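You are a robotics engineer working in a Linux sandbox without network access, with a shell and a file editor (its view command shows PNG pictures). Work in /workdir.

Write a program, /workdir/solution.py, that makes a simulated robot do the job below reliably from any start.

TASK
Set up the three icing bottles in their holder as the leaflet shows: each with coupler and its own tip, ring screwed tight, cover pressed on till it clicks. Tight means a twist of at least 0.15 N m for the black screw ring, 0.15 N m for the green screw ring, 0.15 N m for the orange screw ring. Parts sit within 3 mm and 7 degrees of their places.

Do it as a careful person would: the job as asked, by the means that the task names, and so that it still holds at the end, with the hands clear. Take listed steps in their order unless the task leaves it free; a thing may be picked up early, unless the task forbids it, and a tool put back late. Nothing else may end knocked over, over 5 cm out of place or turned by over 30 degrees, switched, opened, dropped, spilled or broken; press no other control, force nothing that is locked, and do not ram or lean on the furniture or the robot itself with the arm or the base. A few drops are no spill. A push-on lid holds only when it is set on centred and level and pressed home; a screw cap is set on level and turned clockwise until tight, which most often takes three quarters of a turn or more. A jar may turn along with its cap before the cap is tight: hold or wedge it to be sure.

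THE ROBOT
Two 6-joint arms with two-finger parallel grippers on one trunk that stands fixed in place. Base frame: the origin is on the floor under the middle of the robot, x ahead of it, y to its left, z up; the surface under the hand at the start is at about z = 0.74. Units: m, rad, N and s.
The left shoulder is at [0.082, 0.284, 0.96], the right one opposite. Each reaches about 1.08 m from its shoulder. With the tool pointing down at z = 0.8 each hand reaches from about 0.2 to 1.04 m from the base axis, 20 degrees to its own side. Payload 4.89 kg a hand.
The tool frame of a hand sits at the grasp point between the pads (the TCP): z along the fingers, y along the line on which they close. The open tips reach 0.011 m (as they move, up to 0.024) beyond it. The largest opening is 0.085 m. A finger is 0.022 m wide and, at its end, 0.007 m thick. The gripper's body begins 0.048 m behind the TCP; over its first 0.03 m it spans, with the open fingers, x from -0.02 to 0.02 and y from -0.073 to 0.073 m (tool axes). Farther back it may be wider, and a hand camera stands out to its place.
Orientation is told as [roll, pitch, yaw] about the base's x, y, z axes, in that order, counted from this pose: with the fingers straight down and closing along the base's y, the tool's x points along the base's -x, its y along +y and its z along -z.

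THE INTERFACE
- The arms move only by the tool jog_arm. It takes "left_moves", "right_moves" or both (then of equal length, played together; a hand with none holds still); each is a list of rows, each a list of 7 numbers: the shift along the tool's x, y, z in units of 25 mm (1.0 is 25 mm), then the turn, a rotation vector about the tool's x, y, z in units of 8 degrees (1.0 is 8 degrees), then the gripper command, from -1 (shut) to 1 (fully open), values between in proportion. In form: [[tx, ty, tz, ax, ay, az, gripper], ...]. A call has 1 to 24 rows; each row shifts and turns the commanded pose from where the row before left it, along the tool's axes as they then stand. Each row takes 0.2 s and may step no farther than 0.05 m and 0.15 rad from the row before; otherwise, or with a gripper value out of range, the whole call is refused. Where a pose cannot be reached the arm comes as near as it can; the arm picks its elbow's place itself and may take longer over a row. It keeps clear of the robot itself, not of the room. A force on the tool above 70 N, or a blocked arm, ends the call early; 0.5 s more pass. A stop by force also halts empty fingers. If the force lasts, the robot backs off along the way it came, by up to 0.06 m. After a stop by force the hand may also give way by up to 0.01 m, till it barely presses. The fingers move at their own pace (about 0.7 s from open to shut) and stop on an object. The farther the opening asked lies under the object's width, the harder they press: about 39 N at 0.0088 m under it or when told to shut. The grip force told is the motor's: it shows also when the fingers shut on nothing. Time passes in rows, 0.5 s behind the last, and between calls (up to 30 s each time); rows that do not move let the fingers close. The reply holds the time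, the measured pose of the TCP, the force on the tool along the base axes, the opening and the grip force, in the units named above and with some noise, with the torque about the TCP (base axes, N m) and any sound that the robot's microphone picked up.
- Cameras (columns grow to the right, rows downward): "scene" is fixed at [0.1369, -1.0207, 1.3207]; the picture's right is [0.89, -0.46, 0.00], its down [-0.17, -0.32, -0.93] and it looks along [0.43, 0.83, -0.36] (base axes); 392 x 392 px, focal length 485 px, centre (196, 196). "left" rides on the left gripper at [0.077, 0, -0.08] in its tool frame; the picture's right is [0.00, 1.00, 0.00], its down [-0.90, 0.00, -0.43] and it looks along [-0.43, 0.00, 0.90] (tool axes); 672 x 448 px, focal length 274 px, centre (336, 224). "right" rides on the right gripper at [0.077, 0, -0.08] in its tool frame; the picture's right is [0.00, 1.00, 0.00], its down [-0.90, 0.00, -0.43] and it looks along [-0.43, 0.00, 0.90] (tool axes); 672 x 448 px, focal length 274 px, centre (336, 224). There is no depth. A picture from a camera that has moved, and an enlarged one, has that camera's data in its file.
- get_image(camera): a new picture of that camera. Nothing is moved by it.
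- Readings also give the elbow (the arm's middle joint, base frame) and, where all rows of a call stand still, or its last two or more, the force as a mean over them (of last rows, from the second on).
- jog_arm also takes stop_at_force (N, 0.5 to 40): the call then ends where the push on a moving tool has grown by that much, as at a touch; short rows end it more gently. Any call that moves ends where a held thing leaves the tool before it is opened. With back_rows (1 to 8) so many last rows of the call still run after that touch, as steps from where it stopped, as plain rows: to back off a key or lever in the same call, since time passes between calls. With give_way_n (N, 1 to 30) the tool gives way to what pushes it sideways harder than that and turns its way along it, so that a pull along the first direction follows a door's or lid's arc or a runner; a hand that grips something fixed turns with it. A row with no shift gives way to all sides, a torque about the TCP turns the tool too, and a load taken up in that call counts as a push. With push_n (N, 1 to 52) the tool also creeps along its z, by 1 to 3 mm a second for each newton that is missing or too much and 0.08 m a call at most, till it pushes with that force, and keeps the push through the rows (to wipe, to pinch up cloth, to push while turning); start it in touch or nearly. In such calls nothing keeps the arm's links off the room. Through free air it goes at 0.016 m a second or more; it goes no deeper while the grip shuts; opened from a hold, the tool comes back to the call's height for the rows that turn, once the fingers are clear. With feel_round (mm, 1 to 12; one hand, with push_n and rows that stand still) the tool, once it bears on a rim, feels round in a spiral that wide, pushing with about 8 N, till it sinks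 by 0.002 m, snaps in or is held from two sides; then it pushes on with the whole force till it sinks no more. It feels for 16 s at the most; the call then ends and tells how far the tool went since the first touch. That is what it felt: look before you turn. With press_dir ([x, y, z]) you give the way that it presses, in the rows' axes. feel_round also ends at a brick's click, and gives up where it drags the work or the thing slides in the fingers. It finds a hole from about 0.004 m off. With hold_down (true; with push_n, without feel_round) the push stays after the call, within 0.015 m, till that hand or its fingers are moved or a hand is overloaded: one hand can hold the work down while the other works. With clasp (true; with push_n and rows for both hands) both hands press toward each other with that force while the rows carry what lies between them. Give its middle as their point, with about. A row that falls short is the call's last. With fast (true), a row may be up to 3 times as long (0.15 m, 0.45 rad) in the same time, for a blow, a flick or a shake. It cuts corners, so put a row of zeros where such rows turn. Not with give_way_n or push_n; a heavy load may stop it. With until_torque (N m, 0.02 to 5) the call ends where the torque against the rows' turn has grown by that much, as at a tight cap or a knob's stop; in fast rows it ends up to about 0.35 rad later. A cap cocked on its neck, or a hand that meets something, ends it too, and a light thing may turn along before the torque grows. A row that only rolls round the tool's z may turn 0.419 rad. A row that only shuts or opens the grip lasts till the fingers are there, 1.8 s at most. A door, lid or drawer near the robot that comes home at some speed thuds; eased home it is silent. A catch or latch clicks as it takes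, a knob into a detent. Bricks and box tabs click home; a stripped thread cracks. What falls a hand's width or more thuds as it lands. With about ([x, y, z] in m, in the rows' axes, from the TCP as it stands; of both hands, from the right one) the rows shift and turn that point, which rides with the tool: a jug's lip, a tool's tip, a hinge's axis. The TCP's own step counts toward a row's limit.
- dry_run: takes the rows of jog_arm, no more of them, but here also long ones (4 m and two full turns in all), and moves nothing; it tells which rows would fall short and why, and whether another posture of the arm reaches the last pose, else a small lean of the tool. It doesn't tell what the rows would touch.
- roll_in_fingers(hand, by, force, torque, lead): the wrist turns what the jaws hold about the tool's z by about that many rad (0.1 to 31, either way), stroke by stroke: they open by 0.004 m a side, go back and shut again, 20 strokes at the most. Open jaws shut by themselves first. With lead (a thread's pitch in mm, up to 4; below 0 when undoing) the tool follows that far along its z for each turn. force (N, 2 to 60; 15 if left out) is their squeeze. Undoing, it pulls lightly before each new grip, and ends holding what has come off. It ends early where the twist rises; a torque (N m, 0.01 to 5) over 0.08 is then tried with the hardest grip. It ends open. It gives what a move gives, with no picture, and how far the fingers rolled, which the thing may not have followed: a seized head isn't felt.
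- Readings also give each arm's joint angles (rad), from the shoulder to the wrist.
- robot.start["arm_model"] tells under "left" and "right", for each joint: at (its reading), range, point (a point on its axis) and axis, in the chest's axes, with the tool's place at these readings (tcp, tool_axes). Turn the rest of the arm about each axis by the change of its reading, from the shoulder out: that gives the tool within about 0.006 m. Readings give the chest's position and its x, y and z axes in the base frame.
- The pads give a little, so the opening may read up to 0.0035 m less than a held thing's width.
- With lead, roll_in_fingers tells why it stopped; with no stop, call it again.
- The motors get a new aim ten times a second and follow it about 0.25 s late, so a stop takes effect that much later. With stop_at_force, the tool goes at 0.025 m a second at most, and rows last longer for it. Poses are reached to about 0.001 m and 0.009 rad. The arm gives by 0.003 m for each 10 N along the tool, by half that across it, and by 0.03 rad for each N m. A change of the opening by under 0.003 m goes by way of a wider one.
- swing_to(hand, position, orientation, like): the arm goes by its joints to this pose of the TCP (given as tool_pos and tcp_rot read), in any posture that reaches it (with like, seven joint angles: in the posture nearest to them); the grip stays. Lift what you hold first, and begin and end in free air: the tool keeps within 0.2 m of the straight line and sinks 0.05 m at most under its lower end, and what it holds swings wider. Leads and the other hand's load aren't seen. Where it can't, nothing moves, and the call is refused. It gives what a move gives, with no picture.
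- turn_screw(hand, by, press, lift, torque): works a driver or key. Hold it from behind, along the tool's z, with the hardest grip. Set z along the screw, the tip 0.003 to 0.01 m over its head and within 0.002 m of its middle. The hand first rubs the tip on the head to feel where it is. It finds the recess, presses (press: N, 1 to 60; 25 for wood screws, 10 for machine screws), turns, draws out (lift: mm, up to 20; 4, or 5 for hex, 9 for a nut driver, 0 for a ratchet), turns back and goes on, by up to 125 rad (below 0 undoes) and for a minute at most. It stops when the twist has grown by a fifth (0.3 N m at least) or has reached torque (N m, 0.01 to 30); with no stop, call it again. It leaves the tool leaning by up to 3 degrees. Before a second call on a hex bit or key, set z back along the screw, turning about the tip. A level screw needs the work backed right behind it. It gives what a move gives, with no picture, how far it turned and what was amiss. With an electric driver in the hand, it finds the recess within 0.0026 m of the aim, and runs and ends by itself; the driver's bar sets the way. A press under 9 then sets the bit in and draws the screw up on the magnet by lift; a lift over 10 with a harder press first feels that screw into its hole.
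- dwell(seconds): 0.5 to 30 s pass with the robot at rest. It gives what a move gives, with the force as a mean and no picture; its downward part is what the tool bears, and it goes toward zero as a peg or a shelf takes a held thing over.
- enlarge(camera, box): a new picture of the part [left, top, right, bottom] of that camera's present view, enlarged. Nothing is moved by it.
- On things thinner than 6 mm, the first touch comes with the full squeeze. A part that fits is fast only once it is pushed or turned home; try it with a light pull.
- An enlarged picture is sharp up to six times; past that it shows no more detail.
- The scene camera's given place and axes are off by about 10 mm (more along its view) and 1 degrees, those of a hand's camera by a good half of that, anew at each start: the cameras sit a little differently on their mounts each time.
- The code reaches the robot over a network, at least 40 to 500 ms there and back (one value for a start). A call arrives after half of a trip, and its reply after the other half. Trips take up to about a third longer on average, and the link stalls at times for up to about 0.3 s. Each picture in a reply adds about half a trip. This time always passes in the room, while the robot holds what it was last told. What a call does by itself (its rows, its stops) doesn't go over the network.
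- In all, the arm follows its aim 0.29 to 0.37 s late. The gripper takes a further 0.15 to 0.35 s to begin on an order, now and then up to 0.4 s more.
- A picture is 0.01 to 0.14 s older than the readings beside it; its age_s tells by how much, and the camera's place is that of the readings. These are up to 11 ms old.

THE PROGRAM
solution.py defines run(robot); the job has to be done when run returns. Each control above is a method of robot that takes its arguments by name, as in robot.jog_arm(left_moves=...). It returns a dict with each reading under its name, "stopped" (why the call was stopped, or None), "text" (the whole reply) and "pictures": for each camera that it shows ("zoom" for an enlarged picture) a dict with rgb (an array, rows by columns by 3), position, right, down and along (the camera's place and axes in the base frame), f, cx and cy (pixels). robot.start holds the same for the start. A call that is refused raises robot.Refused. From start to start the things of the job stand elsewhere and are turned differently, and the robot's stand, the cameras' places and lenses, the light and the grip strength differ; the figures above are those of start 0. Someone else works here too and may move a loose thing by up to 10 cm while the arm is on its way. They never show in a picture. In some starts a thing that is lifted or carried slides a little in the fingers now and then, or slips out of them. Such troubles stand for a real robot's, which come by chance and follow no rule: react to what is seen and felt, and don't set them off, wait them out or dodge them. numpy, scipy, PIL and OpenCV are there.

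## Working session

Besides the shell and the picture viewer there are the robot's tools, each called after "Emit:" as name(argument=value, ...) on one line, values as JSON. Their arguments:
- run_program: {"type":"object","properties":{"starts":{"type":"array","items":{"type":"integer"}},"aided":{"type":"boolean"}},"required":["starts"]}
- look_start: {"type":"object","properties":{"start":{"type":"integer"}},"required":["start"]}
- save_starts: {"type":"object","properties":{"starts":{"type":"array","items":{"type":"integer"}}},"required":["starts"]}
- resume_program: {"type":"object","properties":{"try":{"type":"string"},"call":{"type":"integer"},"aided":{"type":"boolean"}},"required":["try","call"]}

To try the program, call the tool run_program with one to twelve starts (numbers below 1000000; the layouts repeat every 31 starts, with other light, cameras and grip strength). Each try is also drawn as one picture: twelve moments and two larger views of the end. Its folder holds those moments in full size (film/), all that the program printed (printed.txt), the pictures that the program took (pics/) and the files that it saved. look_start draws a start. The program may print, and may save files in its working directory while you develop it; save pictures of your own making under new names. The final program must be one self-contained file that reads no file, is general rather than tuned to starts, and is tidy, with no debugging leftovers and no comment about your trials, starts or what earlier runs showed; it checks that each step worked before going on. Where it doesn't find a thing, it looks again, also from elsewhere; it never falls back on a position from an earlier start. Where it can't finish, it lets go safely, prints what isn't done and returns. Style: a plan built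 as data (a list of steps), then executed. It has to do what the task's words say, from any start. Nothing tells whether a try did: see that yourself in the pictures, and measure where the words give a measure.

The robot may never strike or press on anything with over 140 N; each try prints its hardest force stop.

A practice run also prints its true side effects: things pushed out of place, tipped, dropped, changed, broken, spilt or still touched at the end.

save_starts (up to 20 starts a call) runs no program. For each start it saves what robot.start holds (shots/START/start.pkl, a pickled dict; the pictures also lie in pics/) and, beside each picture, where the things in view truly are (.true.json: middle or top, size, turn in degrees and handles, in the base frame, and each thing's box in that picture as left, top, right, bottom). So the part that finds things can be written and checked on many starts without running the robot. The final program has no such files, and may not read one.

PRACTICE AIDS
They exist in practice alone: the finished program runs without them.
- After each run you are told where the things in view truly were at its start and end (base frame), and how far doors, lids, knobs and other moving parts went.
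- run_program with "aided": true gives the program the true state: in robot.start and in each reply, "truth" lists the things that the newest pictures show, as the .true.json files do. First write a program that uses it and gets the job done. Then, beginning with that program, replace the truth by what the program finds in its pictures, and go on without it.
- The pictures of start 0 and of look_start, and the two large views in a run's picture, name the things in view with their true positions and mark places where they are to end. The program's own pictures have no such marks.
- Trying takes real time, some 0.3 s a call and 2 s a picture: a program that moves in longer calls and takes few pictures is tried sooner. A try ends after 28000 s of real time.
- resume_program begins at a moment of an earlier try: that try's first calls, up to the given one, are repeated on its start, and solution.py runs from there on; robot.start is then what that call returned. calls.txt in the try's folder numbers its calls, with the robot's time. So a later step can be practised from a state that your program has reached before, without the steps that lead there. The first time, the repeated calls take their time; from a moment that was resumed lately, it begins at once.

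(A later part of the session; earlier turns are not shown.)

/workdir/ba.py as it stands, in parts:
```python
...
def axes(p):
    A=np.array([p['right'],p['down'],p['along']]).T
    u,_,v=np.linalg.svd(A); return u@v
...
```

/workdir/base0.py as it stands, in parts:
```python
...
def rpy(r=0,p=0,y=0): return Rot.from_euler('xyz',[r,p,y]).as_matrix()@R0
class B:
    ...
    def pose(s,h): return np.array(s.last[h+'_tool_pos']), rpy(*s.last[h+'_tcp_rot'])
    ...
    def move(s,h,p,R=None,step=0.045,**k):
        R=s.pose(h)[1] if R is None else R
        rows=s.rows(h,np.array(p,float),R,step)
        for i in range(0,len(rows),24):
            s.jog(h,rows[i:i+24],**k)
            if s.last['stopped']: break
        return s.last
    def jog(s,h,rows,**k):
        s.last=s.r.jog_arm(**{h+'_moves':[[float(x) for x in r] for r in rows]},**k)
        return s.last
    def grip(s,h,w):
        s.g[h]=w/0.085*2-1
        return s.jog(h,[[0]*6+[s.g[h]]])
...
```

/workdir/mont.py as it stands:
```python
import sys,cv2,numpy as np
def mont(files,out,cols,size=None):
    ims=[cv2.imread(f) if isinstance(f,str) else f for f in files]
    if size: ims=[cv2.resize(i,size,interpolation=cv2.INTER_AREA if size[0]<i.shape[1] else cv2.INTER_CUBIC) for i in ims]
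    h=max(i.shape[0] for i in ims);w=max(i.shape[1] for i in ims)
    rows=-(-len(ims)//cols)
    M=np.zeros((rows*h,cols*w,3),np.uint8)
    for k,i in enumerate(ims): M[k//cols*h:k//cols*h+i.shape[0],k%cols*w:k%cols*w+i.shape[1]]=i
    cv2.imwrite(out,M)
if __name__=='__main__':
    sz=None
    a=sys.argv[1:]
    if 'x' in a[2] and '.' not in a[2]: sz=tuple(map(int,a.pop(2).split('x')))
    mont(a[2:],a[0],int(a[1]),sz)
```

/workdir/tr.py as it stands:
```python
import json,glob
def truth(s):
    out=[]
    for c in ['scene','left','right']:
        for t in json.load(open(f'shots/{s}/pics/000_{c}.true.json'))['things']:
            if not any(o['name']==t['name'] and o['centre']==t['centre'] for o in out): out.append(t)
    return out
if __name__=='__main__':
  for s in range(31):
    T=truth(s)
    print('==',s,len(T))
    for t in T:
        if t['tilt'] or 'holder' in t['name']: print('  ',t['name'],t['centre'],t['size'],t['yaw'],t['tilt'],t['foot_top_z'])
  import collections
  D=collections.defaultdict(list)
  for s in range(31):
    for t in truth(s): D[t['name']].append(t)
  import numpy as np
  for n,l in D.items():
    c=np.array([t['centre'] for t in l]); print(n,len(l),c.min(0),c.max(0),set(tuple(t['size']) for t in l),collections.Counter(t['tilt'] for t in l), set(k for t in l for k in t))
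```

View /workdir/v/a.png

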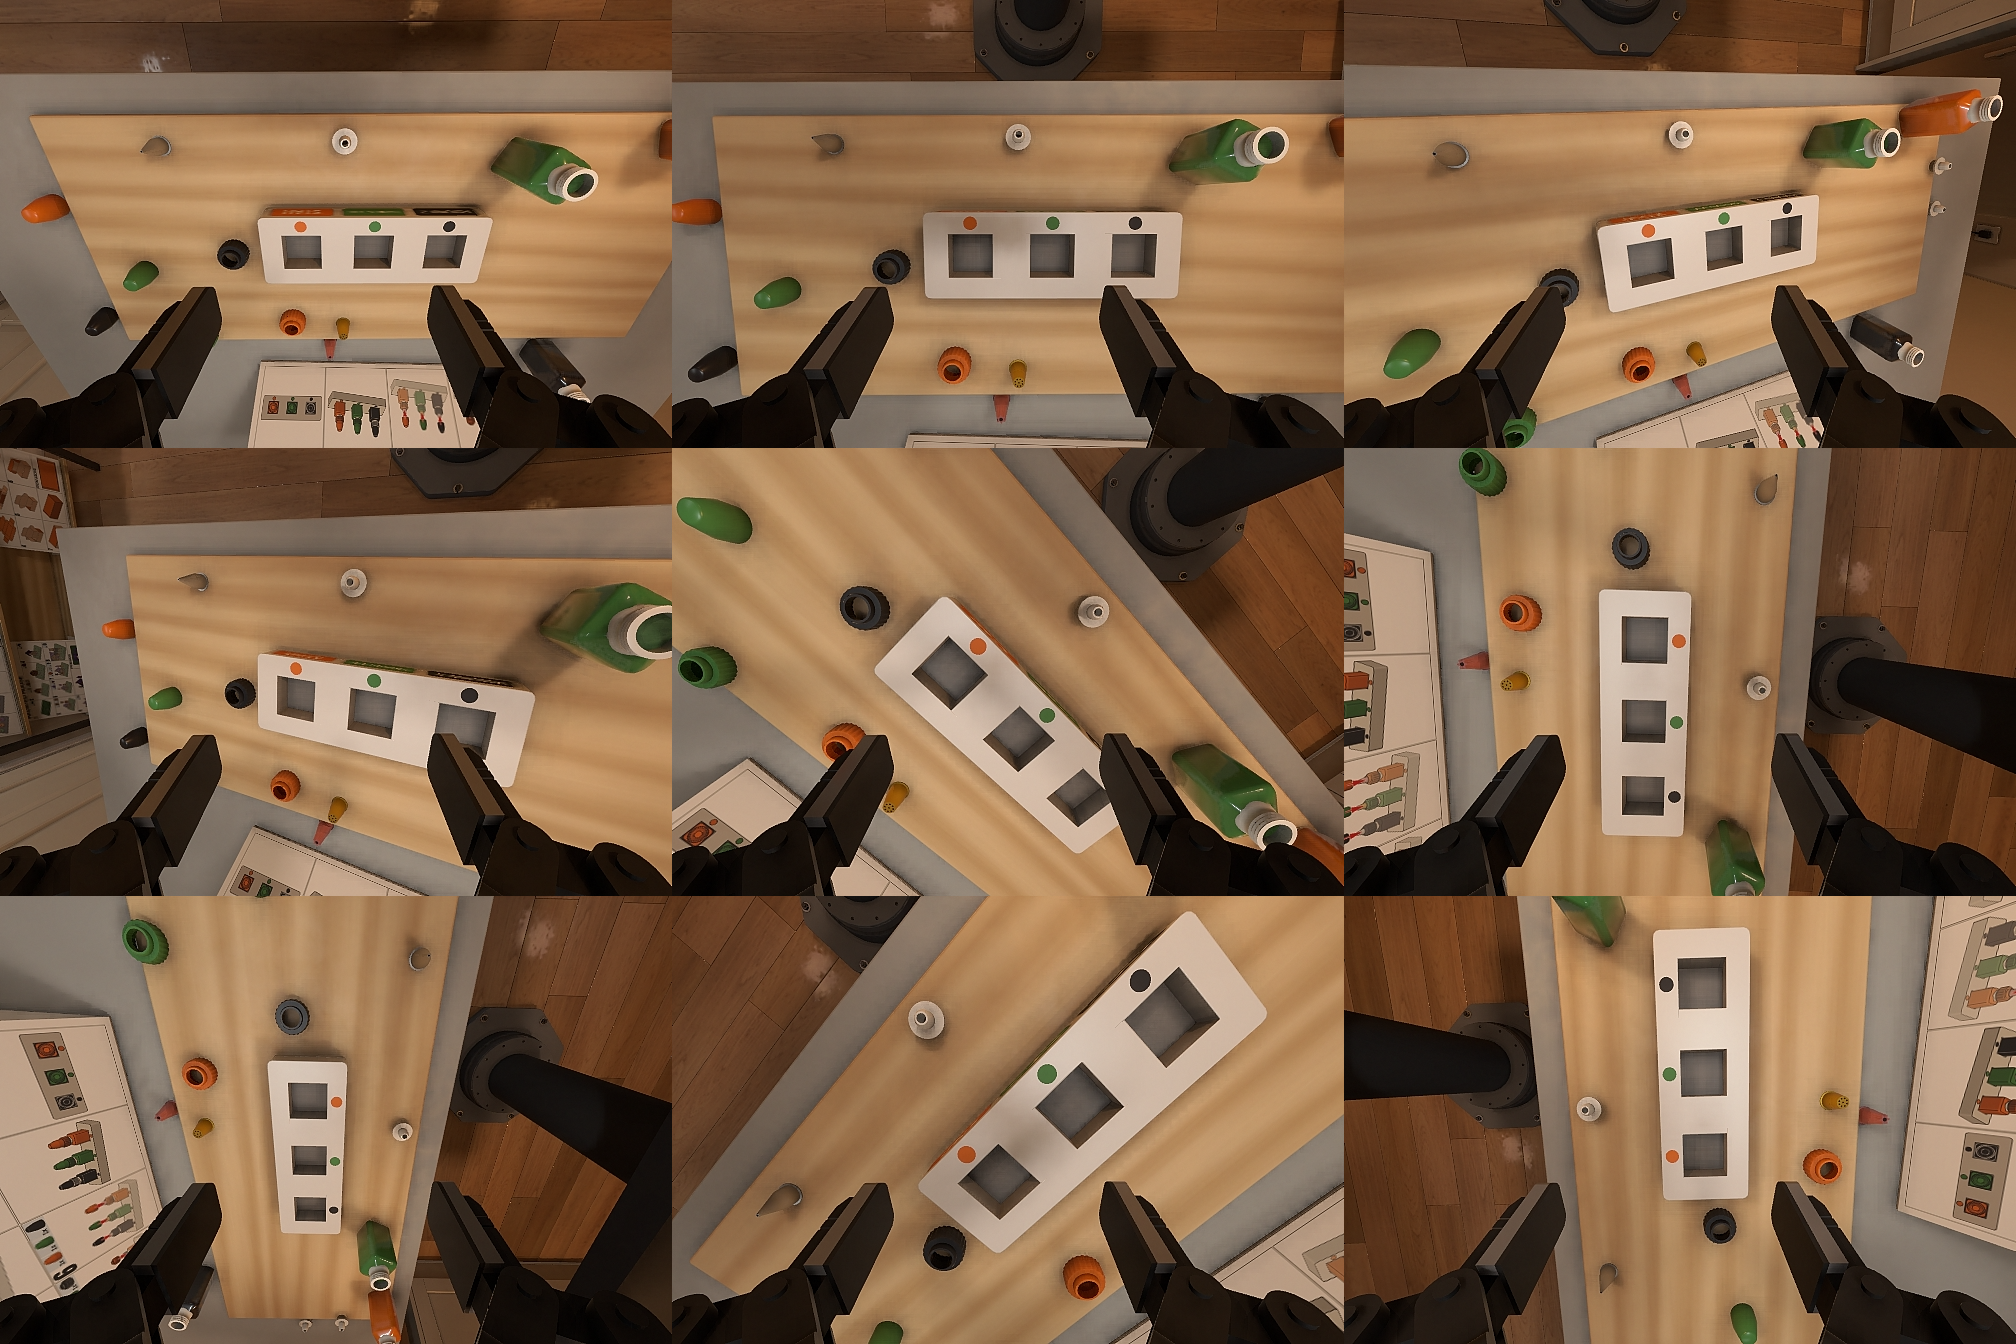

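```bash
cd /workdir; export OMP_NUM_THREADS=1 OPENBLAS_NUM_THREADS=1; cat > hc.py <<'E'
import pickle,sys,cv2,numpy as np
from scipy.spatial.transform import Rotation as Rot
from scipy.optimize import least_squares
from tr import truth
from ba import axes
def model(g):
    pitch,half,dy,dr,L,W,py=g
    pts=[];nr=[]
    t=np.linspace(-.8,.8,9)
    for k in (-1,0,1):
        for n in ([1,0],[-1,0],[0,1],[0,-1]):
            n=np.array(n);tt=np.array([-n[1],n[0]])
            for a in t: pts.append([k*pitch,py]+half*(n+a*tt)); nr.append(n)
        for a in np.arange(12)*np.pi/6:
            n=np.array([np.cos(a),np.sin(a)]); pts.append([k*pitch,dy]+dr*n); nr.append(n)
    for a in np.linspace(-.9,.9,20):
        for s in (-1,1): pts.append([a*L,s*W]);nr.append([0,-s])
    for a in np.linspace(-.7,.7,8):
        for s in (-1,1): pts.append([s*L,a*W]);nr.append([-s,0])
    return np.array(pts),np.array(nr,float)
G0=np.array([.08,.0232,-.0345,.007,.132,.045,0])
def fit(P,H,free,G0=G0):
    A=np.array([axes(p) for p in P]); C=np.array([p['position'] for p in P])
    ims=[cv2.GaussianBlur(p['rgb'][...,2].astype(np.float32),(0,0),.6) for p in P]
    dark=np.max([cv2.GaussianBlur(p['rgb'],(0,0),1).max(2) for p in P],0)<90
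    dark=cv2.dilate(dark.astype(np.uint8),np.ones((15,15),np.uint8))
    x=np.r_[np.zeros(10),H['centre'][:2],.784,np.radians(H['yaw']),G0,0]
    def proj(x,off=0):
        m,n=model(x[14:21]); m=m+off*n
        c,s=np.cos(x[13]),np.sin(x[13]); W=np.c_[m@np.array([[c,s],[-s,c]])+x[10:12],np.full(len(m),x[12])]
        Ai=A@Rot.from_rotvec(x[3:6]).as_matrix(); Ci=C+A@x[:3]
        q=np.einsum('vij,vni->vnj',Ai,W[None]-Ci[:,None]); u=q[...,:2]/q[...,2:]
        u=u*(1+x[7]*(u**2).sum(-1,keepdims=True))
        return u*274.2*(1+x[6])+[335.5+x[8],223.5+x[9]]
    for rng in (9,6,3,2,2):
        U=proj(x); N=proj(x,1e-4)-U
        m,n=model(x[14:21])
        # image normal from tangent
        def projt():
            global model
            m0=model; model=lambda g:(m0(g)[0],m0(g)[1]@np.array([[0,1],[-1,0]])); T=proj(x,1e-4)-U; model=m0; return T
        T=projt(); N2=np.stack([-T[...,1],T[...,0]],-1); N2/=np.linalg.norm(N2,axis=-1,keepdims=True); N=N2*np.sign((N2*N).sum(-1,keepdims=True))
        s=np.arange(-rng-1,rng+1.01,.25)
        D=[];OK=[]
        for v in range(len(P)):
            Q=(U[v][:,None]+s[None,:,None]*N[v][:,None]).astype(np.float32)
            pr=cv2.remap(ims[v],Q[...,0],Q[...,1],cv2.INTER_CUBIC); g=pr[:,4:]-pr[:,:-4]; ss=s[2:-2]
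            k=g.argmax(1); w=np.maximum(g-.5*g.max(1,keepdims=True),0)*(abs(ss[None]-ss[k][:,None])<2)
            D.append((w*ss).sum(1)/(w.sum(1)+1e-9)); OK.append((g.max(1)>6)&(cv2.remap(dark,Q[...,0],Q[...,1],0,borderValue=1).max(1)==0))
        Z=U+np.array(D)[...,None]*N; OK=np.array(OK)
        fr=free if rng<4 else list(range(6))+[10,11,13]
        def res(y):
            z=x.copy(); z[fr]=y; return (((proj(z)-Z)*N).sum(-1)+z[21])[OK]
        r=least_squares(res,x[fr],loss='cauchy',f_scale=rng/8,x_scale='jac',max_nfev=30); x[fr]=r.x
    return x,np.median(abs(r.fun))
if __name__=='__main__':
  np.set_printoptions(precision=2,suppress=True,linewidth=220)
  for d in sys.argv[1:]:
    PP=pickle.load(open(d+'/P.pkl','rb')); H=truth(int(d.split('start')[1])%31)[0]; print(H)
    for h in ('right','left'):
        P=[p for p in PP if p['hand']==h]
        for free in (list(range(22)),list(range(6))+list(range(10,22))):
            x,m=fit(P,H,free); print(h,'cam',x[:6]*1e3,'f,k',x[6:8]*1e3,x[8:10],'pose',x[10:13]*1e3,round(np.degrees(x[13]),2),x[14:21]*1e3,round(x[21],2),round(m,3))
E
time python3 hc.py runs/004_*
```

```text
{'name': 'bottle holder', 'centre': [0.691, 0.083, 0.768], 'size': [0.264, 0.09, 0.032], 'yaw': 98.0, 'tilt': 0, 'foot_top_z': [0.752, 0.784], 'box': [131, 207, 203, 270]}
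right cam [-4.92  2.46  4.94 -8.61 -2.84  9.61] f,k [1.45 1.11] [ 0.03 -0.35] pose [690.47  83.31 783.25] 97.51 [ 84.    22.86 -34.19   6.86 131.8   44.86  -0.04] -0.16 0.096
right cam [-4.93  2.56  5.1  -9.47 -2.95  9.12] f,k [0. 0.] [0. 0.] pose [690.47  83.37 783.23] 97.54 [ 84.09  22.89 -34.22   6.88 131.93  44.91  -0.03] -0.16 0.099
left cam [-3.68 -4.91  2.07  4.21 -2.56  0.07] f,k [-2.5   0.44] [-0.52 -0.13] pose [690.45  83.71 783.83] 97.53 [ 83.94  22.98 -34.15   6.92 131.51  44.68  -0.01] -0.33 0.088
left cam [-3.61 -4.88  2.01  3.82 -1.   -1.37] f,k [0. 0.] [0. 0.] pose [690.45  83.87 783.77] 97.6 [ 83.76  22.94 -34.07   6.91 131.23  44.59  -0.01] -0.34 0.092
{'name': 'bottle holder', 'centre': [0.666, -0.062, 0.768], 'size': [0.264, 0.09, 0.032], 'yaw': -90.0, 'tilt': 0, 'foot_top_z': [0.752, 0.784], 'box': [165, 187, 257, 251]}
right cam [ 4.78 -1.54  3.53  3.1  -0.26  9.09] f,k [-4.27  1.06] [-0.36 -0.42] pose [666.59 -61.55 783.72] -90.43 [ 84.53  23.   -34.02   6.93 132.63  45.23   0.1 ] -0.07 0.123
right cam [ 4.81 -1.53  4.07  1.73  0.82  7.83] f,k [0. 0.] [0. 0.] pose [666.37 -61.75 783.48] -90.36 [ 84.11  22.89 -33.85   6.89 131.99  44.99   0.1 ] -0.07 0.13
left cam [ 0.91  4.89  0.13  1.29 -0.91  9.03] f,k [-4.03  0.65] [-0.02  0.11] pose [666.61 -61.97 783.95] -90.43 [ 84.32  23.11 -34.05   7.01 132.17  44.98  -0.01] -0.2 0.109
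left cam [ 0.92  4.76  0.1   1.23 -0.86  8.82] f,k [0. 0.] [0. 0.] pose [666.51 -61.79 783.88] -90.42 [ 84.04  23.01 -33.93   6.97 131.76  44.84  -0.01] -0.18 0.111
{'name': 'bottle holder', 'centre': [0.629, -0.075, 0.768], 'size': [0.264, 0.09, 0.032], 'yaw': -93.0, 'tilt': 0, 'foot_top_z': [0.752, 0.784], 'box': [219, 180, 286, 249]}
right cam [  5.08   4.11   3.06   6.56 -10.18   4.58] f,k [ 0.38 -0.48] [-0.57  0.09] pose [629.43 -75.26 783.3 ] -92.95 [ 83.91  22.92 -33.8    6.87 131.55  44.76   0.07] -0.38 0.116
right cam [ 5.16  4.06  3.28  6.71 -8.49  3.28] f,k [0. 0.] [0. 0.] pose [629.36 -75.23 783.29] -92.88 [ 83.89  22.9  -33.79   6.86 131.53  44.76   0.07] -0.37 0.12
left cam [  1.91   2.05 -12.64   8.43  -2.26   0.93] f,k [-4.6   0.41] [-0.12 -0.61] pose [629.85 -75.32 783.96] -92.68 [ 84.23  23.07 -33.95   6.94 131.99  44.91   0.04] -0.22 0.111
left cam [  1.95   2.11 -12.43   6.62  -1.97   0.7 ] f,k [0. 0.] [0. 0.] pose [629.72 -75.08 783.74] -92.67 [ 83.85  22.97 -33.8    6.91 131.39  44.7    0.04] -0.22 0.113
real	0m14.374s
user	0m14.159s
sys	0m0.229s
```

```bash
cd /workdir; cat >> base0.py <<'E'
def lookpose(target,dist,R):
    along=R@np.array([-0.4292,0,0.9032]); cam=np.array(target)-dist*along
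    return cam-R@np.array([0.077,0,-0.08])
E
cat base0.py > solution.py; cat >> solution.py <<'E'
def run(robot):
    b=B(robot); P=[]
    T=robot.start['truth']
    b.move('left',[0.45,0.55,1.1],rpy())
    h='right'
    for i in (3,9,6,11,12,14,5,7):
        t=T[i]
        for yaw,pitch,d in [(0.5 if i in(5,7) else 0,-0.8,.25),(0,0.44,.22)]:
            R=rpy(0,pitch,yaw); p=lookpose(t['centre'],d,R)
            b.move(h,[p[0],p[1],1.0],R); b.move(h,p,R); print(t['name'],p,b.last['right_tool_pos'],b.last['stopped'])
            k=1.9 if i==7 else 1
            p=robot.enlarge(camera=h,box=[int(v) for v in (336-56*k,224-37*k,336+56*k,224+37*k)])['pictures']['zoom']; p['t']=t; P.append(p)
            b.move(h,[*b.pose(h)[0][:2],1.0])
    pickle.dump(P,open('P.pkl','wb'))
E
```

```text
(no output)
```

Emit:
run_program(starts=[3], aided=true)

```text
start 3: the program ran to its end; ended at 98 s after 65 calls; force stops 0; side effects: none; picture: runs/005_start3/film.png
truly, at the start (base frame, m): bottle holder middle [0.629, -0.075, 0.768], turned -93.0 degrees; black icing bottle middle [0.507, 0.316, 0.798], turned -128.0 degrees; tip coupler middle [0.663, 0.125, 0.763], turned -156.0 degrees; silver round tip middle [0.394, -0.308, 0.747], turned 86.0 degrees; green icing bottle middle [0.669, 0.381, 0.798], turned 32.0 degrees; tip coupler middle [0.439, -0.015, 0.763], turned 122.0 degrees; gold grass tip middle [0.574, -0.234, 0.765], turned 6.0 degrees; orange icing bottle middle [0.419, 0.126, 0.798], turned 150.0 degrees; tip coupler middle [0.567, 0.218, 0.763], turned 62.0 degrees; pink star tip middle [0.558, -0.415, 0.747], turned 158.0 degrees; black screw ring middle [0.497, -0.06, 0.763], turned 66.0 degrees; black tip cover middle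 [0.529, -0.301, 0.769], turned 177.0 degrees; green screw ring middle [0.432, -0.18, 0.763], turned 83.0 degrees; green tip cover middle [0.681, -0.4, 0.757], turned 90.0 degrees; orange screw ring middle [0.642, -0.316, 0.763], turned 55.0 degrees; orange tip cover middle [0.497, 0.018, 0.769], turned -49.0 degrees
truly, at the end (base frame, m): bottle holder middle [0.629, -0.075, 0.768], turned -93.0 degrees; black icing bottle middle [0.507, 0.316, 0.798], turned -128.0 degrees; tip coupler middle [0.663, 0.125, 0.763], turned -156.0 degrees; silver round tip middle [0.394, -0.308, 0.747], turned 86.0 degrees; green icing bottle middle [0.669, 0.381, 0.798], turned 32.0 degrees; tip coupler middle [0.439, -0.015, 0.763], turned 122.0 degrees; gold grass tip middle [0.574, -0.234, 0.765], turned 6.0 degrees; orange icing bottle middle [0.419, 0.126, 0.798], turned 150.0 degrees; tip coupler middle [0.567, 0.218, 0.763], turned 62.0 degrees; pink star tip middle [0.558, -0.415, 0.747], turned 158.0 degrees; black screw ring middle [0.497, -0.06, 0.763], turned 66.0 degrees; black tip cover middle [0.529, -0.301, 0.769], turned 177.0 degrees; green screw ring middle [0.432, -0.18, 0.763], turned 83.0 degrees; green tip cover middle [0.681, -0.4, 0.757], turned 90.0 degrees; orange screw ring middle [0.642, -0.316, 0.763], turned 55.0 degrees; orange tip cover middle [0.497, 0.018, 0.769], turned -49.0 degrees
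silver round tip [ 0.26829927 -0.308       0.82684395] [0.2944, -0.2976, 1.0042] None
silver round tip [ 0.42879633 -0.308       0.86181921] [0.4289, -0.3083, 0.8626] None
pink star tip [ 0.43229927 -0.415       0.82684395] [0.433, -0.4166, 0.9919] None
pink star tip [ 0.59279633 -0.415       0.86181921] [0.5937, -0.4142, 0.862] None
gold grass tip [ 0.44829927 -0.234       0.84484395] [0.4489, -0.2354, 0.8463] None
gold grass tip [ 0.60879633 -0.234       0.87981921] [0.6106, -0.2356, 0.8781] None
black tip cover [ 0.40329927 -0.301       0.84884395] [0.401, -0.2996, 0.9892] None
black tip cover [ 0.56379633 -0.301       0.88381921] [0.5641, -0.2992, 0.8834] None
green screw ring [ 0.30629927 -0.18        0.84284395] [0.3079, -0.1793, 0.9242] None
green screw ring [ 0.46679633 -0.18        0.87781921] [0.4674, -0.1806, 0.879] None
orange screw ring [ 0.51629927 -0.316       0.84284395] [0.5174, -0.3154, 0.8422] None
orange screw ring [ 0.67679633 -0.316       0.87781921] [0.6748, -0.3151, 0.8778] None
tip coupler [ 0.32868723 -0.07526414  0.84284395] [0.3277, -0.0752, 0.8411] None
tip coupler [ 0.47379633 -0.015       0.87781921] [0.473, -0.0164, 0.8778] None
orange icing bottle [0.30868723 0.06573586 0.87784395] [0.3099, 0.0655, 0.8784] None
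orange icing bottle [0.45379633 0.126      0.91281921] [0.4525, 0.1246, 0.9132] None
```

```bash
cd /workdir; python3 mont.py v/a.png 4 504x336 runs/005*/pics/*zoom.png
```

```text
(no output)
```

View /workdir/v/a.png

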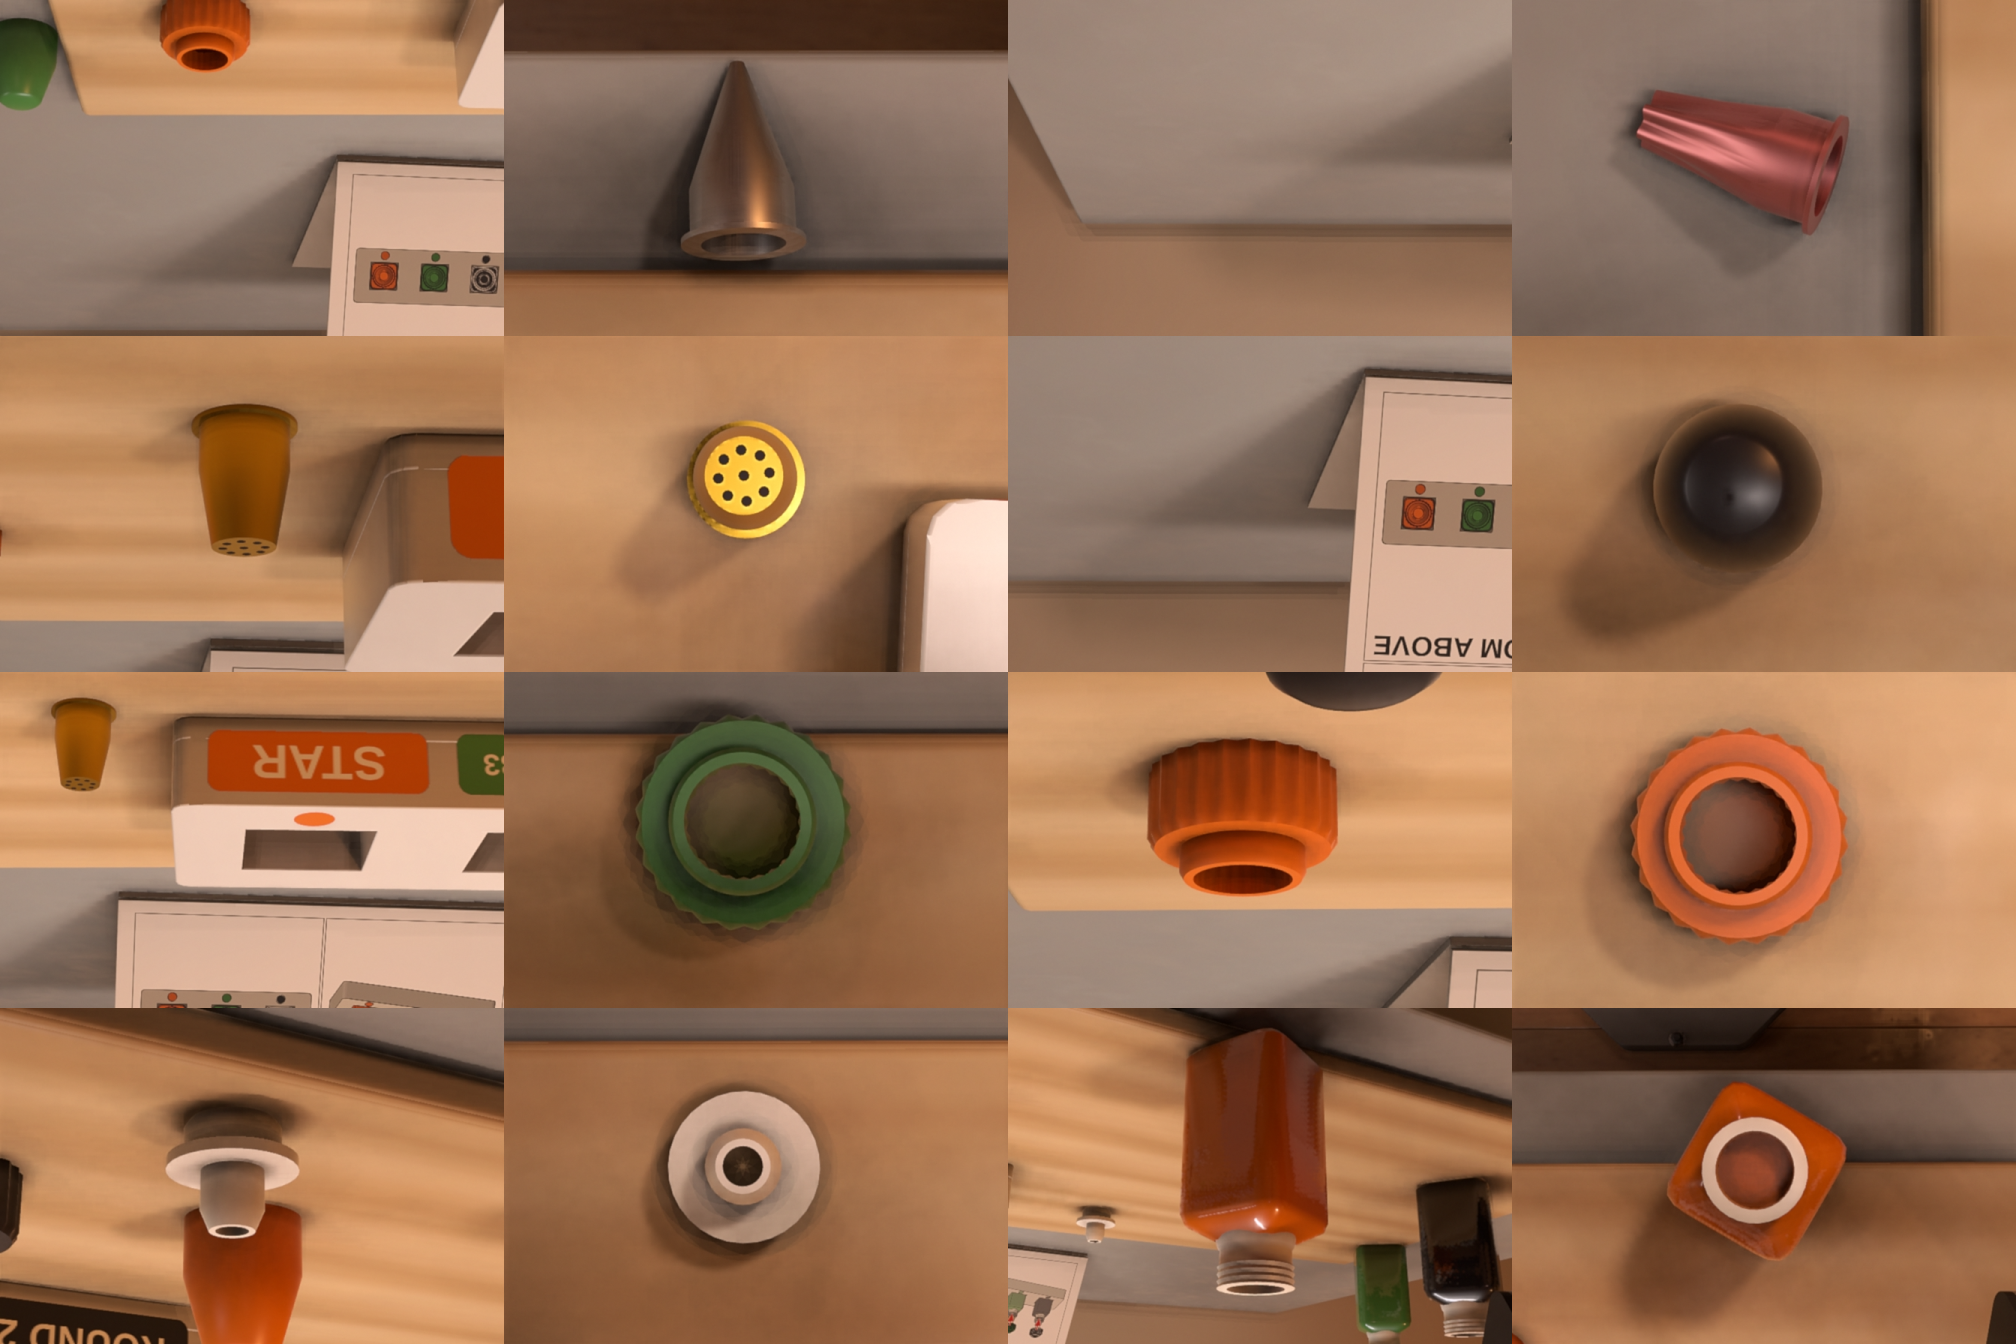

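```bash
cd /workdir; cat >> base0.py <<'E'
def tip(w): return 0.011+np.sqrt(.0575**2-(.037-(.0854-w)/2)**2)-.044
def show(b,t,h='right'):
    L=b.last; known=('stopped','text','time_s','truth','pictures')
    extra={k:v for k,v in L.items() if k not in known and not k.startswith(('left_','right_','chest')) and 'joints allow' not in k}
    print(t,L['time_s'],L[h+'_tool_pos'],L[h+'_tcp_rot'],'F',L[h+'_force'],'M',L[h+'_moment'],'w',L[h+'_opening'],L[h+'_gripper_force'],L['stopped'],extra)
def fine(b,h,p,R,v=False):
    for i in range(4):
        b.move(h,p,R)
        if v: show(b,' fine',h)
        q,S=b.pose(h)
        if np.linalg.norm(q-p)<.00025 and np.linalg.norm(Rot.from_matrix(S.T@R).as_rotvec())<.003: break
E
cat base0.py > solution.py; cat >> solution.py <<'E'
def run(robot):
    b=B(robot); P=[]
    T=robot.start['truth']; h='right'
    pk=np.array([.6665,-.0618])
    def snap(n,box=(266,177,406,270)):
        r=robot.enlarge(camera='left',box=list(box)); p=r['pictures']['zoom']; p['n']=n; p['tool']=b.pose(h); P.append(p)
        r=robot.get_image(camera='right'); p=r['pictures']['right']; p['n']=n+'R'; p['tool']=b.pose(h); P.append(p)
        print('  truth',n,[(t['name'],t['centre'],t['yaw'],t['tilt'],t['foot_top_z']) for t in r['truth'] if np.linalg.norm(t['centre'][:2]-pk)<.03])
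        pickle.dump(P,open('P.pkl','wb'))
    for i,w,tipz,seat,hov in ((4,.044,.048,.756,.04),(8,.027,.0075,.842,.02),(6,.018,.003,.851,.025),(12,.037,.003,.84,.05),(13,.030,.003,.856,.035)):
        t=T[i]; c=t['centre']; z0=t['foot_top_z'][0]
        yaw=np.radians((t['yaw']+45)%90-45) if i==4 else 0
        R=rpy(0,0,yaw)
        b.grip(h,w+.02)
        b.move(h,[c[0],c[1],.97],R); b.move(h,[c[0],c[1],z0+tipz+tip(w)+.04],R)
        print('aim',[c[0],c[1],z0+tipz+tip(w)])
        fine(b,h,[c[0],c[1],z0+tipz+tip(w)],R,True)
        b.grip(h,w-.006); show(b,'grip '+t['name'])
        b.move(h,[c[0],c[1],.99],R); show(b,'lift')
        R=rpy(0,0,np.radians(89.6))
        b.move(h,[*pk,.99],R)
        if i==4:
            RL=rpy(0,-1.127,-np.pi/2); p=lookpose([*pk,.865],.25,RL)
            b.move('left',p+[0,0,.15],RL); fine(b,'left',p,RL); show(b,'left','left')
        fine(b,h,[*pk,seat+tipz+tip(w)+hov],R)
        snap('hover%d'%i,(196,150,476,336) if i==4 else (266,157,406,250))
        b.move(h,[*pk,seat+tipz+tip(w)-.01],R,step=.003,stop_at_force=4); show(b,'down')
        snap('down%d'%i)
        if i==12:
            b.last=robot.roll_in_fingers(hand=h,by=12,force=20,torque=.25,lead=2); show(b,'roll'); print(b.last['text'])
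            snap('rolled')
        if i==13:
            b.jog(h,[[0,0,0,0,0,0,b.g[h]]]*10,push_n=25); show(b,'push'); print(b.last['text'])
            snap('pushed')
        b.grip(h,w+.015)
        b.move(h,[*pk,.99],R)
        snap('done%d'%i,(196,150,476,336) if i==4 else (266,177,406,270))
E
```

```text
(no output)
```

Emit:
run_program(starts=[29], aided=true)

```text
start 29: the program ran to its end; ended at 202 s after 126 calls; force stops 0; side effects: none; picture: runs/006_start29/film.png
truly, at the start (base frame, m): bottle holder middle [0.666, -0.062, 0.768], turned -90.0 degrees; black icing bottle middle [0.878, 0.223, 0.786], turned 78.0 degrees; tip coupler middle [0.611, 0.339, 0.763], turned -96.0 degrees; silver round tip middle [0.547, -0.298, 0.769], turned 123.0 degrees; green icing bottle middle [0.566, 0.097, 0.798], turned 62.0 degrees; tip coupler middle [0.686, 0.367, 0.751], turned -88.0 degrees; gold grass tip middle [0.809, -0.096, 0.765], turned -64.0 degrees; orange icing bottle middle [0.537, 0.268, 0.798], turned -68.0 degrees; tip coupler middle [0.542, -0.096, 0.763], turned -75.0 degrees; pink star tip middle [0.856, -0.116, 0.757], turned 35.0 degrees; black screw ring middle [0.683, -0.238, 0.763], turned 168.0 degrees; black tip cover middle [0.801, -0.455, 0.757], turned 85.0 degrees; green screw ring middle [0.829, -0.306, 0.763], turned 74.0 degrees; green tip cover middle [0.711, -0.362, 0.769], turned -171.0 degrees; orange screw ring middle [0.8, -0.17, 0.763], turned 62.0 degrees; orange tip cover middle [0.621, -0.456, 0.757], turned -85.0 degrees
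truly, at the end (base frame, m): bottle holder middle [0.666, -0.062, 0.768], turned -90.0 degrees; black icing bottle middle [0.878, 0.223, 0.786], turned 78.0 degrees; tip coupler middle [0.611, 0.339, 0.763], turned -96.0 degrees; silver round tip middle [0.547, -0.298, 0.769], turned 123.0 degrees; green icing bottle middle [0.666, -0.062, 0.806], turned 178.0 degrees; tip coupler middle [0.686, 0.367, 0.751], turned -88.0 degrees; gold grass tip middle [0.781, -0.017, 0.765], turned -70.0 degrees; orange icing bottle middle [0.537, 0.268, 0.798], turned -68.0 degrees; tip coupler middle [0.666, -0.062, 0.855], turned 6.0 degrees; pink star tip middle [0.856, -0.116, 0.757], turned 35.0 degrees; black screw ring middle [0.683, -0.238, 0.763], turned 168.0 degrees; black tip cover middle [0.801, -0.455, 0.757], turned 85.0 degrees; green screw ring middle [0.666, -0.062, 0.857], turned -162.0 degrees; green tip cover middle [0.671, -0.057, 0.883], turned -78.0 degrees; orange screw ring middle [0.8, -0.17, 0.763], turned 62.0 degrees; orange tip cover middle [0.621, -0.456, 0.757], turned -85.0 degrees
 0.8949] [-0.004, -0.004, 1.562] F [-0.2, -0.2, 1.7] M [0.0, 0.02, -0.01] w 0.0303 33.8 stopped in row 10 (right hand): the force on the tool changed by as much as was asked; the commanded pose now lies on the row's line, as far along as the tool got {'stopped in row 10 (right hand)': "the force on the tool changed by as much as was asked; the commanded pose now lies on the row's line, as far along as the tool got"}
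  truth down13 [('bottle holder', [0.666, -0.062, 0.768], -90.0, 0, [0.752, 0.784]), ('green icing bottle', [0.666, -0.062, 0.806], 178.0, 0, [0.76, 0.852]), ('tip coupler', [0.666, -0.062, 0.855], 6.0, 0, [0.844, 0.867]), ('green screw ring', [0.666, -0.062, 0.857], -162.0, 0, [0.846, 0.868]), ('green tip cover', [0.668, -0.061, 0.886], -80.0, 0, [0.868, 0.903])]
push 197.7 [0.6686, -0.0602, 0.8923] [-0.006, -0.006, 1.562] F [-0.7, -0.1, 25.2] M [-0.09, 0.36, 0.0] w 0.0303 34.5 None {}
time_s: 197.7
left_tool_pos: [0.6662, 0.0836, 0.9008]
left_tcp_rot: [-0.014, -1.133, -1.564]
left_force: [0.4, -0.1, 0.6]
left_mean force: [0.0, 0.15, 0.03]
left_moment: [-0.01, 0.04, 0.03]
left_opening: 0.0851
left_gripper_force: 0.1
left_joint angles: [-0.028, 0.62, 0.0, 1.803, 2.347, 0.44, -1.648]
left_elbow: [0.3064, 0.4197, 1.3038]
right_tool_pos: [0.6686, -0.0602, 0.8923]
right_tcp_rot: [-0.006, -0.006, 1.562]
right_force: [-0.7, -0.1, 25.2]
right_mean force: [-1.8, -0.4, 20.98]
right_moment: [-0.09, 0.36, 0.0]
right_opening: 0.0303
right_gripper_force: 34.5
right_joint angles: [0.342, 0.607, 0.0, 1.428, 2.04, 1.567, -1.22]
right_elbow: [0.2866, -0.3319, 1.3099]
right joints allow a turn about the tool's z of: [4.189, -1.745]
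chest position: [-0.0005, -0.0001, 0.96]
chest axes: [[1.0, 0.0, 0.0006], [0.0, 1.0, 0.0], [-0.0006, 0.0, 1.0]]
  truth pushed [('bottle holder', [0.666, -0.062, 0.768], -90.0, 0, [0.752, 0.784]), ('green icing bottle', [0.666, -0.062, 0.806], 178.0, 0, [0.76, 0.852]), ('tip coupler', [0.666, -0.062, 0.855], 6.0, 0, [0.844, 0.867]), ('green screw ring', [0.666, -0.062, 0.857], -162.0, 0, [0.846, 0.868]), ('green tip cover', [0.669, -0.06, 0.884], -78.0, 4, [0.866, 0.903])]
  truth done13 [('bottle holder', [0.666, -0.062, 0.768], -90.0, 0, [0.752, 0.784]), ('green icing bottle', [0.666, -0.062, 0.806], 178.0, 0, [0.76, 0.852]), ('tip coupler', [0.666, -0.062, 0.855], 6.0, 0, [0.844, 0.867]), ('green screw ring', [0.666, -0.062, 0.857], -162.0, 0, [0.846, 0.868]), ('green tip cover', [0.671, -0.057, 0.883], -78.0, 15, [0.861, 0.906])]
```

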